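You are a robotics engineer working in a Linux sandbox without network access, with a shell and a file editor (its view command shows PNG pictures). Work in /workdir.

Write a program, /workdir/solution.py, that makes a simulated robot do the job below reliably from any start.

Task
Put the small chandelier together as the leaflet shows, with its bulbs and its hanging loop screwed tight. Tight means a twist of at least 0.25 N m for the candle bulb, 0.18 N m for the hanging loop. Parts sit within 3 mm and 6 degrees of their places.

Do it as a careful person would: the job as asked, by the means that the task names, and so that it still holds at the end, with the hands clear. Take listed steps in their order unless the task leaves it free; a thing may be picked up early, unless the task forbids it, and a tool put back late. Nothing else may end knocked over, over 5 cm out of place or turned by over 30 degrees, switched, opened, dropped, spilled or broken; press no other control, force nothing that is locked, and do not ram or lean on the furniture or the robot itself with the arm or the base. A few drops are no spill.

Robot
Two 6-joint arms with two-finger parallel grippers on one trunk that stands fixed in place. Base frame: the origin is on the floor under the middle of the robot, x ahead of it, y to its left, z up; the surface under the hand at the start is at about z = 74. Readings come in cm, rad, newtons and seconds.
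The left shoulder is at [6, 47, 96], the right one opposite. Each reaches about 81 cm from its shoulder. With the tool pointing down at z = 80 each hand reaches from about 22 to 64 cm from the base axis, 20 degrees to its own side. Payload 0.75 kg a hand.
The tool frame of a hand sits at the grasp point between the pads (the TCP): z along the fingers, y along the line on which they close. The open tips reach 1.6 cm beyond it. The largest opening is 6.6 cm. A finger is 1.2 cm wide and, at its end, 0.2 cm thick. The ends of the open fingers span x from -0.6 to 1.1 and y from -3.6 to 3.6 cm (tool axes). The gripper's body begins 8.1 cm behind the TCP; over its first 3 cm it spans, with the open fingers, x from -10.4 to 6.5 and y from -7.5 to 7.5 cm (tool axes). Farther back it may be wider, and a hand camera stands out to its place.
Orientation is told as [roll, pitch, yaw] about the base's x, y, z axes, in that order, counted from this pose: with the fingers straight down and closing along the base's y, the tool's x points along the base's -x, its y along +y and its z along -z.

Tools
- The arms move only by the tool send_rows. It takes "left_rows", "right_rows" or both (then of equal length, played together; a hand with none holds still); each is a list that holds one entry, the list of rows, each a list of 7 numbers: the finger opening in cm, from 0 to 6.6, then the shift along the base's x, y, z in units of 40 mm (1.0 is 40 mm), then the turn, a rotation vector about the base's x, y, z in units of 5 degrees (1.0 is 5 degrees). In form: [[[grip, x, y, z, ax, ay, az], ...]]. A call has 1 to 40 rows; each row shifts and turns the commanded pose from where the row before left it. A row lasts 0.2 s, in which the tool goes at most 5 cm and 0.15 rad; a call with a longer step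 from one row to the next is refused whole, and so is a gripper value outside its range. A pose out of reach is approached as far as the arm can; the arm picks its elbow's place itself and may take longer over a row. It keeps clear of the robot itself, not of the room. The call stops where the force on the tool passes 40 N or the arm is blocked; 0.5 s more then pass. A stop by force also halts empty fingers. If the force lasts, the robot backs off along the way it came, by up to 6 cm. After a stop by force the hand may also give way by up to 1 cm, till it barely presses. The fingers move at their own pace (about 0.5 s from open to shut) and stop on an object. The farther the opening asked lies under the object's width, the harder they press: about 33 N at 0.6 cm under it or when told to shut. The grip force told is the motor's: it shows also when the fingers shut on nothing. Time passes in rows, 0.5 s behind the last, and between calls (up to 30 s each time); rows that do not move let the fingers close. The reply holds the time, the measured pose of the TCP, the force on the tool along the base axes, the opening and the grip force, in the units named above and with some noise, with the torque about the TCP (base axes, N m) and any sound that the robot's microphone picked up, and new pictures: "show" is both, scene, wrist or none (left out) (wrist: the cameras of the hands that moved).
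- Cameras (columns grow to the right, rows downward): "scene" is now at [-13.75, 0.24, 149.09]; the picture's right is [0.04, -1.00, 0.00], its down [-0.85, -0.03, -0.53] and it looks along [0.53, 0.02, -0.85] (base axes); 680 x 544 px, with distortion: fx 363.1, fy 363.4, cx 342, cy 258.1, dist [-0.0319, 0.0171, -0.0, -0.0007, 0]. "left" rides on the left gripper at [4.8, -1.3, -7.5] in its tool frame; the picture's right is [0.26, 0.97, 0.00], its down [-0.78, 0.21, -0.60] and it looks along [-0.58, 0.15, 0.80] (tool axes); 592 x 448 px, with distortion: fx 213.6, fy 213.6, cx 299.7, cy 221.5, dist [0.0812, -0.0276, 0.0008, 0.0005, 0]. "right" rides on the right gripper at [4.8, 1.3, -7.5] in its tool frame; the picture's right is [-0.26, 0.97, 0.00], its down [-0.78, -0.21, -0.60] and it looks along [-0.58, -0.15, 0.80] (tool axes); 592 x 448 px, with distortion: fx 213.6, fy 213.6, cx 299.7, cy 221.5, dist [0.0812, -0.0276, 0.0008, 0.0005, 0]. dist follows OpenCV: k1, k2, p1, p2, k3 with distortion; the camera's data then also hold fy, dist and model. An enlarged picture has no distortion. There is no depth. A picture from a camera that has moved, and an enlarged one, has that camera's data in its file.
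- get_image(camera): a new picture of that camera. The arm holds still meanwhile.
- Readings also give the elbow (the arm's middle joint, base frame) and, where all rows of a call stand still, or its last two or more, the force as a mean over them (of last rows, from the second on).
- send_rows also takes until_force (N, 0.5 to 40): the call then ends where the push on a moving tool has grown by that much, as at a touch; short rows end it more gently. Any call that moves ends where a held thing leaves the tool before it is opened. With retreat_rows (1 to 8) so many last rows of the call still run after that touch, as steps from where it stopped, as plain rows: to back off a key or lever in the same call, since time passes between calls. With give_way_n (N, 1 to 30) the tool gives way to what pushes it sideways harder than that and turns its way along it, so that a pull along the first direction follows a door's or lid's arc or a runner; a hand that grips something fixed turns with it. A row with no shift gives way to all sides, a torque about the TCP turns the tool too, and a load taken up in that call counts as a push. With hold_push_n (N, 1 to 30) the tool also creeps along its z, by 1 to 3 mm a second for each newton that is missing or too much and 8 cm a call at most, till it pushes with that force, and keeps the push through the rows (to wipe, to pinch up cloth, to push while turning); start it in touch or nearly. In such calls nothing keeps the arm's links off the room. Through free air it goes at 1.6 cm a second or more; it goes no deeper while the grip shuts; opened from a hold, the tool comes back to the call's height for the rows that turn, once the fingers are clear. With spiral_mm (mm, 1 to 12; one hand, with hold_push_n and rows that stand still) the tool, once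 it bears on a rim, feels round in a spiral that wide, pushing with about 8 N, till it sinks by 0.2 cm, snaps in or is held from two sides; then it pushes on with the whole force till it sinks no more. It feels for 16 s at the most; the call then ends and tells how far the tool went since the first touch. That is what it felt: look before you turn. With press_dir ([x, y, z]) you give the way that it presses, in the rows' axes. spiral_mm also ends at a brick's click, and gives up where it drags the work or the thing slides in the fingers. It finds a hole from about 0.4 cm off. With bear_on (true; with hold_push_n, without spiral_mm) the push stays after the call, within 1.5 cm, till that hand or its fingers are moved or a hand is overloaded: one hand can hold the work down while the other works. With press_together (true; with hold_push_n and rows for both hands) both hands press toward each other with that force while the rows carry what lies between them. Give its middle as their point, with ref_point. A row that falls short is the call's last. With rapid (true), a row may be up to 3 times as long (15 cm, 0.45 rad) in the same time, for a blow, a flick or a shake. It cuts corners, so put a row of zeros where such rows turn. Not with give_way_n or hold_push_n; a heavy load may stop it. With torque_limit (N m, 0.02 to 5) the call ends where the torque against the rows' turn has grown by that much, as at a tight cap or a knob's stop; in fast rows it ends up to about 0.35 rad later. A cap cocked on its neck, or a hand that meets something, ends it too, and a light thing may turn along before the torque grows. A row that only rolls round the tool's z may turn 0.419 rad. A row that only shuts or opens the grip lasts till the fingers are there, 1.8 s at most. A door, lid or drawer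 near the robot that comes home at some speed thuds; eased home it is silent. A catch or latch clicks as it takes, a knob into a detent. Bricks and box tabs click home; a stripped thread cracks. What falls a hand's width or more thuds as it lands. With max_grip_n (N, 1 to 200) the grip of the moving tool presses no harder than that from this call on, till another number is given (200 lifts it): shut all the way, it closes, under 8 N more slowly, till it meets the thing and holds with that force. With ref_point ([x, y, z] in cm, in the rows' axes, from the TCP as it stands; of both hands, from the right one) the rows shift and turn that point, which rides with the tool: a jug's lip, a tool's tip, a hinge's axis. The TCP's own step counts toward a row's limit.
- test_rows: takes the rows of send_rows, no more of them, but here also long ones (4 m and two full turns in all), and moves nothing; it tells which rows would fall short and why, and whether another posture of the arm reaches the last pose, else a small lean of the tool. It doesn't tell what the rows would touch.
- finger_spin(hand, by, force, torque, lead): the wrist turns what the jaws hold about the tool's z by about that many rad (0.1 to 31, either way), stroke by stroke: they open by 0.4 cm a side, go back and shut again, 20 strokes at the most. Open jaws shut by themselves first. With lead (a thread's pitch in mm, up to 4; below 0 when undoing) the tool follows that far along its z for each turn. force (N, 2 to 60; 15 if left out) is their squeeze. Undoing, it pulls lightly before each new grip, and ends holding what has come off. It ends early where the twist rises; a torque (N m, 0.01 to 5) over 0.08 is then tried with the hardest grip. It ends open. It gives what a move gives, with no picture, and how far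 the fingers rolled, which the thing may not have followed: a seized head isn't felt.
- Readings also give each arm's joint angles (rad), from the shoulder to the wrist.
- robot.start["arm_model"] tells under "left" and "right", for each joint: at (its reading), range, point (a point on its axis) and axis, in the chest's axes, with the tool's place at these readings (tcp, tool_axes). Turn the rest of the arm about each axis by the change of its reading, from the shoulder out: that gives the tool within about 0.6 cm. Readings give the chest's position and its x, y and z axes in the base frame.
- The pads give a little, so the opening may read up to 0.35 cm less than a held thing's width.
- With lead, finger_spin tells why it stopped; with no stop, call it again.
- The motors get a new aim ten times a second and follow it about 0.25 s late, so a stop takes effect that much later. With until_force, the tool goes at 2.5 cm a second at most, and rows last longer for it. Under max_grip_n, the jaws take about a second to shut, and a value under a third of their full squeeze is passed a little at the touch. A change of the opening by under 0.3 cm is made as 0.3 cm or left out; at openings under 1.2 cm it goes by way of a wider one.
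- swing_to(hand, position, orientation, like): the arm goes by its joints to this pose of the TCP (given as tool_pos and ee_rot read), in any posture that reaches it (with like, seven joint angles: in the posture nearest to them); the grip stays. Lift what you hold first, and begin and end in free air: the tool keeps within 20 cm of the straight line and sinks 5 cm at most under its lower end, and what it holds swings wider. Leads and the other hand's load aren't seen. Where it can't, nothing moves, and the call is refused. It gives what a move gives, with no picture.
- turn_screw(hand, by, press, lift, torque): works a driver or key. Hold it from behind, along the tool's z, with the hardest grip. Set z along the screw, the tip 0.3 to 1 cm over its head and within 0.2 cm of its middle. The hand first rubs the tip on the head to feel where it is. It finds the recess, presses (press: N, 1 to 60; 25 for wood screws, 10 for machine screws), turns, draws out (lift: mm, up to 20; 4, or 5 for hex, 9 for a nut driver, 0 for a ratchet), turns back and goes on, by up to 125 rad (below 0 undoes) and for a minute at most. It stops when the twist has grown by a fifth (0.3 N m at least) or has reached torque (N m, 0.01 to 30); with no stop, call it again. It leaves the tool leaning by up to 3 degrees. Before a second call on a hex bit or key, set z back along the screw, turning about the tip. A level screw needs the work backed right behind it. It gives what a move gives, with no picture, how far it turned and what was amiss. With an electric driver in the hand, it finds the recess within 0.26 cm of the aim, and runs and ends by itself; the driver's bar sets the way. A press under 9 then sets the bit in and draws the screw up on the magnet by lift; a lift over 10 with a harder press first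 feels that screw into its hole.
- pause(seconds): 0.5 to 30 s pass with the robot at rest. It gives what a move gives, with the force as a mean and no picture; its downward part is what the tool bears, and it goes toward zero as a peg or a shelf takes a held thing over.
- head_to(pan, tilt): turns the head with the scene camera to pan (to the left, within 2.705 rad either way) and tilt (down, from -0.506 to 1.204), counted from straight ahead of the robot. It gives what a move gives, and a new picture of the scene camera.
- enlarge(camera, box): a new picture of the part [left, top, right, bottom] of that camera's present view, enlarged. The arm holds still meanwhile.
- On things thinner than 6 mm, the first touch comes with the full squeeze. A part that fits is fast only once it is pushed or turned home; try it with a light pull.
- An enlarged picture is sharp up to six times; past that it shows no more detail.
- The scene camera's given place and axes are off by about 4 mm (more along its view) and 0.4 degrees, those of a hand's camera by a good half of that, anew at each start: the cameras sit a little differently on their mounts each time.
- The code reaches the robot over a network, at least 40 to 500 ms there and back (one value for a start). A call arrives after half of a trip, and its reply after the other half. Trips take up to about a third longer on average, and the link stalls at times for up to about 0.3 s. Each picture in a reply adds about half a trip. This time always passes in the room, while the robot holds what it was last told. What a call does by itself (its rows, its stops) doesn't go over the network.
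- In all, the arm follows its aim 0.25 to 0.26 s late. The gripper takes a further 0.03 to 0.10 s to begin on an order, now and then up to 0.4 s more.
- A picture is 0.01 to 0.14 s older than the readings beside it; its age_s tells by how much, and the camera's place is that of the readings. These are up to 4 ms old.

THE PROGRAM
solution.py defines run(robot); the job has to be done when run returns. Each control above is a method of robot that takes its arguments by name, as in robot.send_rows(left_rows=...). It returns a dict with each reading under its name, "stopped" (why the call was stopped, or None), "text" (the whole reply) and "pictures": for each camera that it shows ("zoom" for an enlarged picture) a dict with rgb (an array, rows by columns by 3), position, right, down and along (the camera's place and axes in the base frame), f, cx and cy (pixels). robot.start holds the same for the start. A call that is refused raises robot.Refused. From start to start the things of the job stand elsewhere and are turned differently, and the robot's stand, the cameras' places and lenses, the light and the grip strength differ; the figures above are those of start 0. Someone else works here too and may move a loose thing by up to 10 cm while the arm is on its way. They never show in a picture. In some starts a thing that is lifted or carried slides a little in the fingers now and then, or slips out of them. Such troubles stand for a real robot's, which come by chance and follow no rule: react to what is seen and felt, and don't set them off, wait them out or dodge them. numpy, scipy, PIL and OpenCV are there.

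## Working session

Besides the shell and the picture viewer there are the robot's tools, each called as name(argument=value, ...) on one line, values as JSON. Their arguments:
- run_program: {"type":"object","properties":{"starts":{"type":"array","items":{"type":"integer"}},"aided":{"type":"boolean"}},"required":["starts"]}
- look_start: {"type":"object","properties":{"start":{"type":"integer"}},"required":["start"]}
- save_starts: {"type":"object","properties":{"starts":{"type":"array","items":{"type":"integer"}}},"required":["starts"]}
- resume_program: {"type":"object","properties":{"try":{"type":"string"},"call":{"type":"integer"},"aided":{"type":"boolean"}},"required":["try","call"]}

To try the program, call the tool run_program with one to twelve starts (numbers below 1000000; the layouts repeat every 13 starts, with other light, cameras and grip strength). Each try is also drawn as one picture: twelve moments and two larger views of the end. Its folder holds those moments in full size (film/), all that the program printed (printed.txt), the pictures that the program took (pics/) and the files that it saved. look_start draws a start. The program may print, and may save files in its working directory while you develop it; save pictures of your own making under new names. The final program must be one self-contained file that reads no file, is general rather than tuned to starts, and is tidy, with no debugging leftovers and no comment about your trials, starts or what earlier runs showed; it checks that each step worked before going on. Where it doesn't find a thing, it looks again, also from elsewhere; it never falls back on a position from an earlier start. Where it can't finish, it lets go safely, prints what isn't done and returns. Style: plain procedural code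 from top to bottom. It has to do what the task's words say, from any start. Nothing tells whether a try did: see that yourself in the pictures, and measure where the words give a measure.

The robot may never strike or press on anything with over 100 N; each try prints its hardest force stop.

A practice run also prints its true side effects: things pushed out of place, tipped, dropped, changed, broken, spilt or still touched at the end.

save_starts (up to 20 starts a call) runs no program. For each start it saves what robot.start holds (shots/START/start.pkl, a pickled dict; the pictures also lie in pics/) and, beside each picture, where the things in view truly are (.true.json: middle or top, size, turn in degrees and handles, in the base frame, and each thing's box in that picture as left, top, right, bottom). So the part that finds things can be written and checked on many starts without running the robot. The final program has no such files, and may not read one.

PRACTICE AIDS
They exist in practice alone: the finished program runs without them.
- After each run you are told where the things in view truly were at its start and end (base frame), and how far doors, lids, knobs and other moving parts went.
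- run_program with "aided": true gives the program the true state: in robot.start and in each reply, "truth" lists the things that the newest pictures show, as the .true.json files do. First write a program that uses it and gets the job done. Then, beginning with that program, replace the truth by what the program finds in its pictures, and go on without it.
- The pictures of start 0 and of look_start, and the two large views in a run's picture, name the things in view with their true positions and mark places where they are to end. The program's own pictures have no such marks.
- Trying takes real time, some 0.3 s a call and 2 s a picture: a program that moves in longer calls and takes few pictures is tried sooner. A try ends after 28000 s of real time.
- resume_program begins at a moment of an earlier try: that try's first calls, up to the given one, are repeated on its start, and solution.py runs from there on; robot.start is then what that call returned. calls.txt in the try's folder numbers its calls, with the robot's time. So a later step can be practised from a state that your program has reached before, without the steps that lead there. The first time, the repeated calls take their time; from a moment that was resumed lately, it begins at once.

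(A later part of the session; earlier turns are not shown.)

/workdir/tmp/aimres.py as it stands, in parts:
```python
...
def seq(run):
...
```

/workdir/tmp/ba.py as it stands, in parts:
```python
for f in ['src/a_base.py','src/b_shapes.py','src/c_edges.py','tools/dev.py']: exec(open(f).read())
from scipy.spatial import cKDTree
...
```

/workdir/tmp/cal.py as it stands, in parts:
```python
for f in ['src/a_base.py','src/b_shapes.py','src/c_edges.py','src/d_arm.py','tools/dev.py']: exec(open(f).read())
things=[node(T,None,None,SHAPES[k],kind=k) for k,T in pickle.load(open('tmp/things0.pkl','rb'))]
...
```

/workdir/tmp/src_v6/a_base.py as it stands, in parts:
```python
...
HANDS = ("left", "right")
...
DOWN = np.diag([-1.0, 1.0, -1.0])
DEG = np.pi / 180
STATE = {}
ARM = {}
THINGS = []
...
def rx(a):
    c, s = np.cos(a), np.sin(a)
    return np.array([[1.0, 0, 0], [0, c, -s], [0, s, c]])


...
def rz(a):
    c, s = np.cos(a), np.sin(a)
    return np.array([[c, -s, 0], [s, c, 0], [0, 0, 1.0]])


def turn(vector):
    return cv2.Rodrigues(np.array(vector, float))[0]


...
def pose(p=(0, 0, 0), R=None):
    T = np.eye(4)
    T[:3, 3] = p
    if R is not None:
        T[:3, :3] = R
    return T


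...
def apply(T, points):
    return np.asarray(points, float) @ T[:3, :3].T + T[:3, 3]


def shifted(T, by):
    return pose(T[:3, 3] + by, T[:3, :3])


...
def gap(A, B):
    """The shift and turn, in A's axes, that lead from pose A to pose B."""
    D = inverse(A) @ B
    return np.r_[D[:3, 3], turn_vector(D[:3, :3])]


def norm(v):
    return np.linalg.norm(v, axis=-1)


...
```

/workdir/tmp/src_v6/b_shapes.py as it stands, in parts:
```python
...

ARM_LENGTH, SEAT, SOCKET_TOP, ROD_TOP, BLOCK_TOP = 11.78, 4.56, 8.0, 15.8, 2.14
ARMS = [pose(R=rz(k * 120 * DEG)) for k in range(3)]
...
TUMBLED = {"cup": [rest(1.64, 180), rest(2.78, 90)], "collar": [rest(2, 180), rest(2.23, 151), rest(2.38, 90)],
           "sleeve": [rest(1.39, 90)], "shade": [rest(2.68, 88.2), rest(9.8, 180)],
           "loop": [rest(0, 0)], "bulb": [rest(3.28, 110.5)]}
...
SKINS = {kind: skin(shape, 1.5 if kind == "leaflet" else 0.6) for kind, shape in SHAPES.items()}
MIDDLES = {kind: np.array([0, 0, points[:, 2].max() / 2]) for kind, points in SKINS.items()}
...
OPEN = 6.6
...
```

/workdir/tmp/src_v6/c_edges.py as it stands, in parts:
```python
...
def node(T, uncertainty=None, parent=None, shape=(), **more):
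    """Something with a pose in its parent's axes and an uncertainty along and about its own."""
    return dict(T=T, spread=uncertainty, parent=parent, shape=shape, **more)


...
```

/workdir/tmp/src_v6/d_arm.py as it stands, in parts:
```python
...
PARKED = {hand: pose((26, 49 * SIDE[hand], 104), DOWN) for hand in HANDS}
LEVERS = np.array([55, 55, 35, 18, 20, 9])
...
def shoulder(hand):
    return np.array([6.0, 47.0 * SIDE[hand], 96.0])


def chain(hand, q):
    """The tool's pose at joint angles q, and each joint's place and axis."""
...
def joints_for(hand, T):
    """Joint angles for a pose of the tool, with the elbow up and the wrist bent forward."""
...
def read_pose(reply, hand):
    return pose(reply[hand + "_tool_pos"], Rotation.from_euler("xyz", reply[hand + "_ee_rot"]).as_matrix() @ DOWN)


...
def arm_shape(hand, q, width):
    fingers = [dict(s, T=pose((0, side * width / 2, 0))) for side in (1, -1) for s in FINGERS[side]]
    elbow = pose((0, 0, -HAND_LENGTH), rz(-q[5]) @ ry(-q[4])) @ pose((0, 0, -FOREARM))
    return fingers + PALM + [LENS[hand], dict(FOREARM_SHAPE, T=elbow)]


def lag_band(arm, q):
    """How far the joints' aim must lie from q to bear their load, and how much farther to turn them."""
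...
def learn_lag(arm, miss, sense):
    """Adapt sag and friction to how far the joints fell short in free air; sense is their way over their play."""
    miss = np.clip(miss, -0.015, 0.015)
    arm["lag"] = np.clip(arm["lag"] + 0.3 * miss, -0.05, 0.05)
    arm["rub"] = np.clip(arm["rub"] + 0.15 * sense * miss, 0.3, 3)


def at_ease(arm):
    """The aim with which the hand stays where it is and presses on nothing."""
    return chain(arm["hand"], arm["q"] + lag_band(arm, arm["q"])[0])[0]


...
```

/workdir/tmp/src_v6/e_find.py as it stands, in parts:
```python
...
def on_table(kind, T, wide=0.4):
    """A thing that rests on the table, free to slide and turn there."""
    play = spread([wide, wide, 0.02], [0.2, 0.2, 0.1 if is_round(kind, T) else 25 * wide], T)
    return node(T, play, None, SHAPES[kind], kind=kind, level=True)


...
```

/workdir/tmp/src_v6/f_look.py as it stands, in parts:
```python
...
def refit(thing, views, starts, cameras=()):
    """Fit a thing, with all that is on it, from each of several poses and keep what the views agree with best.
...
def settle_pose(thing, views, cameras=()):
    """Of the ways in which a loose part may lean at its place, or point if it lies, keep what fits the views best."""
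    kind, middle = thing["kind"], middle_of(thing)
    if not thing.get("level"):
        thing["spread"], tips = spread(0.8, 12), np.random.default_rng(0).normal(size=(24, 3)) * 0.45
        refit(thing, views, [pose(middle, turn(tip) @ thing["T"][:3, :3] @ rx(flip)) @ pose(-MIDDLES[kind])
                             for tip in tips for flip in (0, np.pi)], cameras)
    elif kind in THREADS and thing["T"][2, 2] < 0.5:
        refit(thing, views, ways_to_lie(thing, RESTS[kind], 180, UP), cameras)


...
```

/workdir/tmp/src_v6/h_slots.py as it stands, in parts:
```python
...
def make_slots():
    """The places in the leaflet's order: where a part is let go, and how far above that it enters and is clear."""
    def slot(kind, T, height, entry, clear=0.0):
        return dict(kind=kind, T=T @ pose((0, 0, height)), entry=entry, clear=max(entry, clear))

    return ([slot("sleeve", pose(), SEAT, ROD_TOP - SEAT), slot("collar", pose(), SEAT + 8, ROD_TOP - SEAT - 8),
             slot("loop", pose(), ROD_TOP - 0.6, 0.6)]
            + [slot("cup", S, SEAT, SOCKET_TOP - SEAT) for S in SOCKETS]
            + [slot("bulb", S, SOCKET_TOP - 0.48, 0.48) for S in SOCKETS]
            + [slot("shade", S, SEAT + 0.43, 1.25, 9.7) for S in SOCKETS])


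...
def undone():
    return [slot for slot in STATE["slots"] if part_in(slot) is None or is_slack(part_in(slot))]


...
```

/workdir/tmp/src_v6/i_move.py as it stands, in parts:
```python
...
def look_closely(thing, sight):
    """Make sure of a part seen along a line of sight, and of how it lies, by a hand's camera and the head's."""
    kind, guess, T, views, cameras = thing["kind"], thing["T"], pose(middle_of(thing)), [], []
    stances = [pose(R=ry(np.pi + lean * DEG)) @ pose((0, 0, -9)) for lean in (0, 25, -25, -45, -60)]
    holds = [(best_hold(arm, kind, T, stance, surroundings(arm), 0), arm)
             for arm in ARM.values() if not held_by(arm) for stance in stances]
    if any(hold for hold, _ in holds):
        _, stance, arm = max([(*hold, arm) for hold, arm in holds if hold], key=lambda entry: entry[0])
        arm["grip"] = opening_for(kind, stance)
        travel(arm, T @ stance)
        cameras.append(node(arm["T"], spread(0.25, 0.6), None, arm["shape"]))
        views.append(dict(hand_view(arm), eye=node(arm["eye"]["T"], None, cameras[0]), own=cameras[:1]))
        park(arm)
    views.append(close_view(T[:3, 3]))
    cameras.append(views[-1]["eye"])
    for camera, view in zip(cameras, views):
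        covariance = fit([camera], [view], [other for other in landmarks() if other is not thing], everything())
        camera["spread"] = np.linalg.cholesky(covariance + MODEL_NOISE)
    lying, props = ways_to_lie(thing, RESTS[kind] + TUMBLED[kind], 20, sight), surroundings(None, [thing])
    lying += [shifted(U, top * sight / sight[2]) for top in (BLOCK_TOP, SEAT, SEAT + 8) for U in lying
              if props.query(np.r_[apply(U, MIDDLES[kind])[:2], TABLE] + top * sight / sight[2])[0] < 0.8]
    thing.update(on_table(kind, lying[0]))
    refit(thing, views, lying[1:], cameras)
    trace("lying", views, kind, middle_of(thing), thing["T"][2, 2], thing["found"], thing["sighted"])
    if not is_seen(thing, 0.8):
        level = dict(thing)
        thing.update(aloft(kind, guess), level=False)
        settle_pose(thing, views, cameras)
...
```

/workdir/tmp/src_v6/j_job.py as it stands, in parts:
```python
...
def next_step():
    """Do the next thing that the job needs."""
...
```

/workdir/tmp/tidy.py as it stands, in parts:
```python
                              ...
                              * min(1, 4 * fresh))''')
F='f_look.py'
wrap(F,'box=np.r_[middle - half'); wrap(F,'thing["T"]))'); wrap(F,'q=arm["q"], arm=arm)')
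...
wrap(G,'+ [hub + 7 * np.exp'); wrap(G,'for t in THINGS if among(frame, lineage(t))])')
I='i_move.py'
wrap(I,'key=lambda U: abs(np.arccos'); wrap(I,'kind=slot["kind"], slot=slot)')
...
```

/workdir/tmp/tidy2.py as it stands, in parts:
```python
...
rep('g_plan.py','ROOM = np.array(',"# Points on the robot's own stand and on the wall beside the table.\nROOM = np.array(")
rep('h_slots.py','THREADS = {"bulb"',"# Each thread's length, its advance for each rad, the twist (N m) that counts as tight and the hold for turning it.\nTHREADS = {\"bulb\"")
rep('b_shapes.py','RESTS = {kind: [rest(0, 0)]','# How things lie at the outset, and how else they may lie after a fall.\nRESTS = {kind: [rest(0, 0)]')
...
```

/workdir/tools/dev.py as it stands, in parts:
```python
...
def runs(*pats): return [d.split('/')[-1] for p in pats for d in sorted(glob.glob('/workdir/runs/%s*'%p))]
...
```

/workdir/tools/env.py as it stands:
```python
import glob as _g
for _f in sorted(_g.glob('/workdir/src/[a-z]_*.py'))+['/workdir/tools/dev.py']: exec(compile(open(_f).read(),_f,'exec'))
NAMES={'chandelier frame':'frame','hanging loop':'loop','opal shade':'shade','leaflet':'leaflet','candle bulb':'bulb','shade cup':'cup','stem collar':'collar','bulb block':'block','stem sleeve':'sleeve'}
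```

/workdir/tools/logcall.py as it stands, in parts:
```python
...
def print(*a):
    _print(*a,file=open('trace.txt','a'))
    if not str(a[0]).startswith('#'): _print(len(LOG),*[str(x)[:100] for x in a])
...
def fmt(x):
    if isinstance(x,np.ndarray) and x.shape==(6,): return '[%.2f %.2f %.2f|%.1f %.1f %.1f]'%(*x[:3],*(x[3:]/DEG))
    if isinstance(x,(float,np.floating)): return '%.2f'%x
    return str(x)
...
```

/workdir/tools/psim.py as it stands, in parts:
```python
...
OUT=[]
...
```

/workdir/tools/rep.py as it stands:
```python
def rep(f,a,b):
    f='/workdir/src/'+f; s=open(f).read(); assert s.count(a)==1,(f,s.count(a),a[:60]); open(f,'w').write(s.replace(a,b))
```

```bash
cd /workdir && export OMP_NUM_THREADS=1 && cat tmp/aimres.py | head -30; cat > tmp/a.py <<'E'
__name__='x'
exec(open('tmp/aimres.py').read())
np.set_printoptions(precision=1,suppress=True,linewidth=220)
for n,h,rows,q0,q1,aq,k in seq('036_start3006'):
    if 525<n<610 and h=='left':
        if isinstance(rows,str): print(n,rows); continue
        if len(rows)<2: continue
        m,p=lag_band(dict(hand=h,lag=np.zeros(6),rub=np.ones(6)),q1); L=aq-q1-m; res=L-np.clip(L,-p,p)
        print(n,len(rows),res*1e3,fmt(gap(chain(h,aq-res)[0],chain(h,aq)[0])),q1)
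E
timeout 550 python tmp/a.py
```

```text
exec(open('tools/env.py').read())
def seq(run):
    L=pickle.load(open('runs/%s/log.pkl'%run,'rb')); aim={}; q={}; out=[]
    for i,e in enumerate(L):
        if e[0]=='swing_to':
            h=e[1]['hand']; aim[h]=pose(e[1]['position'],Rotation.from_euler('xyz',e[1]['orientation']).as_matrix()@DOWN); q[h]=joints_for(h,read_pose(e[2],h))
            out.append((i+1,h,'swing',None,None,None,None))
        if e[0]=='send_rows':
            h='left' if 'left_rows' in e[1] else 'right'; rows=np.array(e[1][h+'_rows'][0])
            for r in rows: aim[h]=pose(aim[h][:3,3]+4*r[1:4],turn(5*DEG*r[4:])@aim[h][:3,:3])
            q1=joints_for(h,read_pose(e[2],h)); a=dict(hand=h,lag=np.zeros(6),rub=np.ones(6))
            if e[2]['stopped']: aim[h]=chain(h,q1+lag_band(a,q1)[0])[0]
            out.append((i+1,h,'stop' if e[2]['stopped'] else rows,q[h],q1,joints_for(h,aim[h]),e[1])); q[h]=q1
    return out
if __name__=='__main__':
  for n,h,rows,q0,q1,aq,k in seq(sys.argv[1]):
    if int(sys.argv[2])<=n<=int(sys.argv[3]) and q0 is not None:
        m,p=lag_band(dict(hand=h,lag=np.zeros(6),rub=np.ones(6)),q1); mv=np.abs(q1-q0)*LEVERS>.05
        res=np.where(mv,aq-q1-m-np.sign(q1-q0)*p,np.nan)
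        print(n,h,len(rows),(res*1000).round(0),q1, fmt(gap(chain(h,q1)[0],chain(h,q1+np.nan_to_num(res))[0])))
527 stop
531 swing
532 17 [10.  -5.9  0.  -0.3 15.9 12.2] [0.38 0.16 -0.12|0.1 0.6 0.1] [ 0.1 -0.5  2.1 -0.   1.5  0.1]
533 swing
537 26 [-1.1  2.2 -3.2  2.4  0.   0. ] [0.03 0.06 0.03|0.0 0.1 0.1] [-0.5  0.9  1.   0.2  0.9  2.5]
539 26 [ 2.7 -5.4  6.8 -0.9  0.   0. ] [0.19 0.02 0.10|0.1 0.1 -0.2] [ 0.1 -0.5  2.1  0.   1.6  0.1]
540 swing
542 21 [ 0.   0.  18.5  3.7 -9.9 -1.9] [0.45 0.21 0.41|-0.3 0.3 0.4] [-0.5  1.1  0.7  0.4  1.  -1. ]
544 3 [ 0.   0.   6.9  5.  -6.3 -3.9] [0.10 0.07 0.15|-0.1 -0.1 0.1] [-0.5  1.1  0.8  0.4  0.9 -1. ]
546 5 [-0.2  0.   0.   3.2  0.   0. ] [-0.03 0.02 -0.00|-0.1 -0.1 0.1] [-0.5  1.1  0.8  0.4  0.9 -1. ]
549 4 [ 0.  -2.1  0.   0.  -0.4  1. ] [-0.10 -0.03 -0.11|0.1 -0.1 0.0] [-0.5  1.1  0.8  0.4  0.9 -1. ]
550 22 [ 0.   0.  10.2  2.1 -6.   0. ] [0.12 0.23 0.22|-0.1 0.0 0.3] [-1.4  0.4  1.7  0.6  1.1 -2. ]
553 3 [0.  0.  4.1 0.  0.  0. ] [0.04 0.15 0.09|-0.2 -0.0 0.1] [-1.4  0.5  1.7  0.6  1.  -2. ]
579 6 [0.  0.  0.  0.  0.  3.1] [0.00 0.00 0.00|0.0 0.0 0.2] [-1.4  0.6  1.8  0.7  1.  -2.1]
588 2 [ 0.  -3.3  5.4  0.  -2.   0. ] [-0.00 0.12 -0.02|0.0 0.0 0.1] [-1.4  0.5  1.7  0.6  1.  -2. ]
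589 7 [0.  0.  5.5 0.  0.  0. ] [0.06 0.19 0.12|-0.3 -0.0 0.2] [-1.4  0.4  1.7  0.6  1.1 -1.9]
592 20 [ 10.4   0.    4.4  -6.1 -17.1  23.7] [0.47 0.19 0.01|-0.9 -0.1 0.6] [ 0.2  0.7  1.4 -0.2  1.1  1.8]
594 4 [  9.5   0.2  15.1  -5.7 -24.8  19.6] [0.49 -0.06 0.29|-0.7 -0.0 0.2] [ 0.2  0.7  1.5 -0.2  1.   1.8]
596 5 [ 10.3   4.   13.7  -5.1 -22.7  29.4] [0.56 -0.14 0.42|-0.5 -0.0 0.7] [ 0.2  0.7  1.5 -0.2  1.   1.8]
604 4 [  8.3   0.    0.1   0.  -10.4  11.4] [0.45 0.17 -0.08|-0.7 0.2 0.2] [ 0.2  0.7  1.5 -0.2  1.   1.8]
605 26 [  0.    0.   53.8  18.9 -21.1 -26.3] [-1.44 -0.64 0.56|0.0 -0.2 1.5] [-1.3  0.9  1.   1.2  1.2  1.3]
608 3 [  0.    0.   52.9  15.2 -13.6 -24.8] [-1.44 -0.79 0.49|0.3 -0.2 1.5] [-1.3  1.   1.   1.2  1.2  1.3]
```

```bash
cd /workdir && export OMP_NUM_THREADS=1 && cat > tmp/anchor.py <<'E'
exec(open('tools/env.py').read())
LOGS=[[(e[0],e[1],e[2]['stopped'],{h:joints_for(h,read_pose(e[2],h)) for h in HANDS} if 'left_tool_pos' in e[2] else None) for e in pickle.load(open('runs/%s/log.pkl'%r,'rb'))] for r in runs(*sys.argv[1].split(','))]
def ev(w):
    errs=[];per=[]
    for L in LOGS:
        A={h:dict(hand=h,lag=np.zeros(6),rub=np.ones(6),bad=False) for h in HANDS}; e0=len(errs)
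        for c,k,stopped,Q in L:
            if c=='swing_to':
                a=A[k['hand']]; a.update(aim=pose(k['position'],Rotation.from_euler('xyz',k['orientation']).as_matrix()@DOWN),q=Q[k['hand']],bad=False,since=0)
            if c=='send_rows':
                h='left' if 'left_rows' in k else 'right'; a=A[h]; rows=np.array(k[h+'_rows'][0])
                for r in rows: a['aim']=pose(a['aim'][:3,3]+4*r[1:4],turn(5*DEG*r[4:])@a['aim'][:3,:3])
                q0,q1=a['q'],Q[h]; a['q']=q1
                if stopped: a['bad']=True; a['aim']=at_ease(a)
                if a['bad'] or len(k)>1: a['since']=99; continue
                aq=joints_for(h,a['aim']); mid,play=lag_band(a,q1); T,pl,ax=chain(h,q1); J=np.cross(ax,T[:3,3]-pl).T
                Lg=aq-q1-mid; sense=np.sign(q1-q0); mv=np.abs(q1-q0)*LEVERS>.12
                a['since']=0 if len(rows)>9 and np.abs(rows[:,1:4]).max()>.4 else a['since']+1
                if a['since']>7: continue
                if a['since']==0:
                    learn_lag(a,Lg-np.sign(Lg)*play,np.sign(Lg)/play)
                    if w is not None:
                        mid,play=lag_band(a,q1); a['aim']=chain(h,q1+np.clip(aq-q1,mid-play-w,mid+play+w))[0]
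                else:
                    errs.append(norm(J@(np.clip(q0,aq-mid-play,aq-mid+play)-q1)))
                    learn_lag(a,(Lg-sense*play)*mv,sense/play)
        per.append(np.mean(errs[e0:]))
    print(w,len(errs),'mean %.3f'%np.mean(errs),np.percentile(errs,[50,90,99,99.8]).round(3),'worst run %.3f'%max(per),flush=True)
for w in (None,.008,.004,.002,0): ev(w)
E
(timeout 550 python tmp/anchor.py 036,034 > tmp/o1.txt 2>&1 & timeout 550 python tmp/anchor.py 030 > tmp/o2.txt 2>&1; wait); cat tmp/o1.txt tmp/o2.txt
```

```text
None 3705 mean 0.176 [0.14 0.34 0.67 0.89] worst run 0.247
0.008 3705 mean 0.178 [0.14 0.35 0.7  0.88] worst run 0.254
0.004 3705 mean 0.177 [0.14 0.35 0.65 0.9 ] worst run 0.236
0.002 3705 mean 0.180 [0.14 0.36 0.67 0.91] worst run 0.247
0 3705 mean 0.188 [0.15 0.37 0.7  0.98] worst run 0.266
None 1832 mean 0.170 [0.14 0.32 0.6  0.76] worst run 0.215
0.008 1832 mean 0.174 [0.14 0.33 0.64 0.86] worst run 0.228
0.004 1832 mean 0.179 [0.15 0.33 0.65 0.79] worst run 0.252
0.002 1832 mean 0.184 [0.15 0.35 0.67 0.9 ] worst run 0.261
0 1832 mean 0.197 [0.16 0.38 0.7  0.91] worst run 0.252
```

```bash
cd /workdir && export OMP_NUM_THREADS=1 && cat > tmp/a.py <<'E'
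exec(open('tools/rep.py').read())
rep('d_arm.py','0.3 * miss, -0.05, 0.05)','0.3 * miss, -0.08, 0.08)')
rep('f_look.py','''        refit(thing, views, [pose(middle, turn(tip) @ thing["T"][:3, :3] @ rx(flip)) @ pose(-MIDDLES[kind])
                             for tip in tips for flip in (0, np.pi)], cameras)
''','''        refit(thing, views, [pose(middle, turn(tip) @ thing["T"][:3, :3] @ rx(flip)) @ pose(-MIDDLES[kind])
                             for tip in tips for flip in ([0] if kind == "sleeve" else [0, np.pi])], cameras)
''')
E
python tmp/a.py; cat > tmp/a.py <<'E'
exec(open('tools/env.py').read())
for n in range(13):
    L=pickle.load(open('tmp/lay%d.pkl'%n,'rb')); P=[apply(T,SKINS[k])[:,:2] for k,T in L]
    g=sorted((round(float(cKDTree(P[i]).query(P[j])[0].min()),1),L[i][0][:3],L[j][0][:3]) for i in range(len(L)) for j in range(i))
    far=sorted((round(min(norm((apply(T,MIDDLES[k])-shoulder(h))[:2]) for h in HANDS)),k[:3]) for k,T in L if k in TUMBLED)
    d=dict(L); print(n,'fr',d['frame'][:2,3].round(),'bl',d['block'][:2,3].round(),'lf',d['leaflet'][:2,3].round(),'gaps',*['%.1f%s-%s'%x for x in g[:5]],'far',*['%d%s'%x for x in far[-3:]])
E
python tmp/a.py
```

```text
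0 fr [50.  4.] bl [ 49. -20.] lf [ 69. -25.] gaps 1.4blo-bul 4.3blo-bul 4.5bul-fra 5.5loo-bul 6.3blo-bul far 62bul 63cup 72sha
1 fr [55. 15.] bl [53. -9.] lf [73. -9.] gaps 2.8bul-blo 3.4sle-loo 3.8sha-fra 4.1bul-blo 4.2bul-blo far 55cup 67bul 69sha
2 fr [37.  5.] bl [ 49. -19.] lf [ 70. -25.] gaps 2.9bul-blo 4.0bul-blo 4.0bul-lea 4.2sle-blo 5.3sle-loo far 68cup 69sha 71bul
3 fr [56. -1.] bl [ 54. -20.] lf [ 72. -24.] gaps 3.4fra-lea 3.6bul-fra 3.8bul-cup 3.9bul-fra 3.9cup-sha far 57bul 63sha 67cup
4 fr [50. 19.] bl [49. -5.] lf [ 68. -11.] gaps 2.5col-blo 3.9bul-blo 4.2cup-sha 4.5cup-sha 5.1bul-fra far 60loo 67bul 68sha
5 fr [38. 16.] bl [54. -9.] lf [ 72. -11.] gaps 2.2col-blo 3.7sha-sha 4.9bul-lea 5.0sle-bul 5.2sle-loo far 67cup 68cup 69bul
6 fr [57.  5.] bl [ 54. -19.] lf [ 72. -30.] gaps 3.6bul-fra 4.1sle-bul 4.2col-blo 5.6sha-fra 6.4bul-lea far 59bul 68sha 70cup
7 fr [35. 19.] bl [48. -4.] lf [ 62. -15.] gaps 1.1bul-blo 3.1bul-col 3.2cup-sha 3.3cup-sha 3.5bul-lea far 65sle 69cup 69sha
8 fr [49.  6.] bl [ 53. -20.] lf [ 71. -34.] gaps 2.1loo-bul 3.3loo-blo 3.5cup-fra 4.4bul-cup 4.6cup-sha far 62sha 64cup 72bul
9 fr [60.  6.] bl [ 58. -15.] lf [ 79. -21.] gaps 0.5bul-blo 0.9bul-bul 2.2loo-bul 2.6bul-bul 3.1sle-blo far 64col 69sha 75sle
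10 fr [ 57. -16.] bl [ 54. -30.] lf [ 73. -40.] gaps 2.0bul-blo 2.5sle-blo 2.6fra-lea 3.6blo-fra 4.0loo-cup far 57bul 69sha 71sha
11 fr [52.  6.] bl [ 54. -10.] lf [ 74. -15.] gaps 2.7loo-bul 3.1sle-blo 3.4col-lea 4.0bul-blo 4.7blo-fra far 63bul 65col 70sha
12 fr [53. 22.] bl [54. -0.] lf [71. -2.] gaps 2.4sle-sha 3.2loo-bul 3.3loo-blo 3.9bul-bul 4.3bul-fra far 65cup 71sha 72sle
```

```bash
cd /workdir && export OMP_NUM_THREADS=1 && cat > tools/laysim.py <<'E'
exec(open('tools/psim.py').read())
LAYS=[pickle.load(open('tmp/lay%d.pkl'%n,'rb')) for n in range(13)]; VOID=pickle.load(open('tmp/void.pkl','rb'))
def layout(seed):
    rng=np.random.default_rng(seed); b=int(rng.integers(12)); d=dict(LAYS[b]); y0=d['block'][1,3]
    L=[('leaflet',d['leaflet']),('block',d['block'])]
    for kind in ['frame']+['cup','shade']*3+['sleeve','collar']+['bulb']*3+['loop']:
        tree=cKDTree(np.vstack([apply(T,SKINS[k])[:,:2] for k,T in L]))
        while True:
            o=LAYS[rng.integers(13)]; c=[T for k,T in o if k==kind]; T=c[rng.integers(len(c))]
            mid=apply(T,MIDDLES[kind])+[0,y0-dict(o)['block'][1,3],0]+rng.normal(size=3)*(2 if kind=='frame' else 4)
            T=pose(R=rz(rng.random()*6.283))@T; T=shifted(T,(mid-apply(T,MIDDLES[kind]))*[1,1,0])
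            fr=dict(L).get('frame')
            if (23<mid[0]<77 and -46<mid[1]<57 and mid[1]>y0-28 and min(norm((mid-shoulder(h))[:2]) for h in HANDS)<73 and tree.query(apply(T,SKINS[kind])[:,:2])[0].min()>(1 if kind=='bulb' and rng.random()<.3 else 2.3)
                and (fr is None or norm((mid-fr[:3,3])[:2])>15)): break
        L.append((kind,T))
    THINGS[:]=[on_table(k,T) for k,T in L]; OUT.clear()
    for h in HANDS:
        q=joints_for(h,PARKED[h]); ARM[h]=node(PARKED[h],None,None,arm_shape(h,q,OPEN),hand=h,q=q,error=np.zeros(18),drift=np.zeros(6),width=OPEN)
    STATE.update(slots=make_slots(),troubles=0,tried=[],void=VOID[b][VOID[b][:,0]>25])
def play(seed):
    layout(seed); t0=time.time(); few=12
    while len(OUT)<45 and undone() and STATE['troubles']<10:
        try: next_step()
        except Trouble as e: OUT.append('T'); STATE['troubles']+=3
        if len(undone())<few: few=len(undone()); STATE.update(troubles=0,tried=[])
    print('FAIL' if undone() else 'ok  ',seed,'%.0fs'%(time.time()-t0),len(OUT),' '.join(OUT) if undone() or len(OUT)>22 or 'NOROUTE' in OUT or 'T' in OUT else '',flush=True)
if __name__=='__main__':
    for s in eval(sys.argv[1]): play(s)
E
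python tools/laysim.py "range(0,40)" > tmp/ls1.txt 2>&1 &  python tools/laysim.py "range(40,80)" > tmp/ls2.txt 2>&1; wait
```

```text
Still running in the background as job /tmp/bash_jobs.1000/94205eef478c (pid 3637).
```

```bash
cd /workdir && cat tmp/ls1.txt tmp/ls2.txt | awk 'NF>4' | cut -c1-700; cat tmp/ls1.txt tmp/ls2.txt | awk '{print $1}' | sort | uniq -c
```

```text
     80 ok
```

```bash
cd /workdir && cat > tmp/a.py <<'E'
exec(open('tools/rep.py').read())
rep('b_shapes.py','ARM_LENGTH, SEAT, SOCKET_TOP, ROD_TOP, BLOCK_TOP = 11.78, 4.56, 8.0, 15.8, 2.14','ARM_LENGTH, SEAT, SOCKET_TOP, SLEEVE_TOP, ROD_TOP, BLOCK_TOP = 11.78, 4.56, 8.0, 12.56, 15.8, 2.14')
rep('h_slots.py','slot("collar", pose(), SEAT + 8, ROD_TOP - SEAT - 8)','slot("collar", pose(), SLEEVE_TOP, ROD_TOP - SLEEVE_TOP)')
rep('i_move.py','(BLOCK_TOP, SEAT, SEAT + 8)','(BLOCK_TOP, SEAT, SLEEVE_TOP)')
rep('i_move.py','''    """Make sure of a part seen along a line of sight, and of how it lies, by a hand's camera and the head's."""
''','''    """Make sure of a part seen along a line of sight, by a hand's camera and the head's. Tells whether it is there.

    It may lie on the table or on a flat top, or else lean on other things.
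    """
''')
E
python tmp/a.py; python tools/final.py; cp solution.py tmp/final_v3.py; rm -rf tmp/src_v7; cp -r src tmp/src_v7; python -c "import solution" && grep -n "#" solution.py | grep -v -- "-----"
```

```text
106955 chars 2216 lines
long lines 0 120
182:# How things lie at the outset, and how else they may lie after a fall.
1076:# Points on the robot's own stand and on the wall beside the table.
1081:# Where each kind is held: the height on it, how far past the tool's point that lies, and its width there.
1450:# Each thread's length, its advance for each rad, the twist (N m) that counts as tight and the hold for turning it.
```

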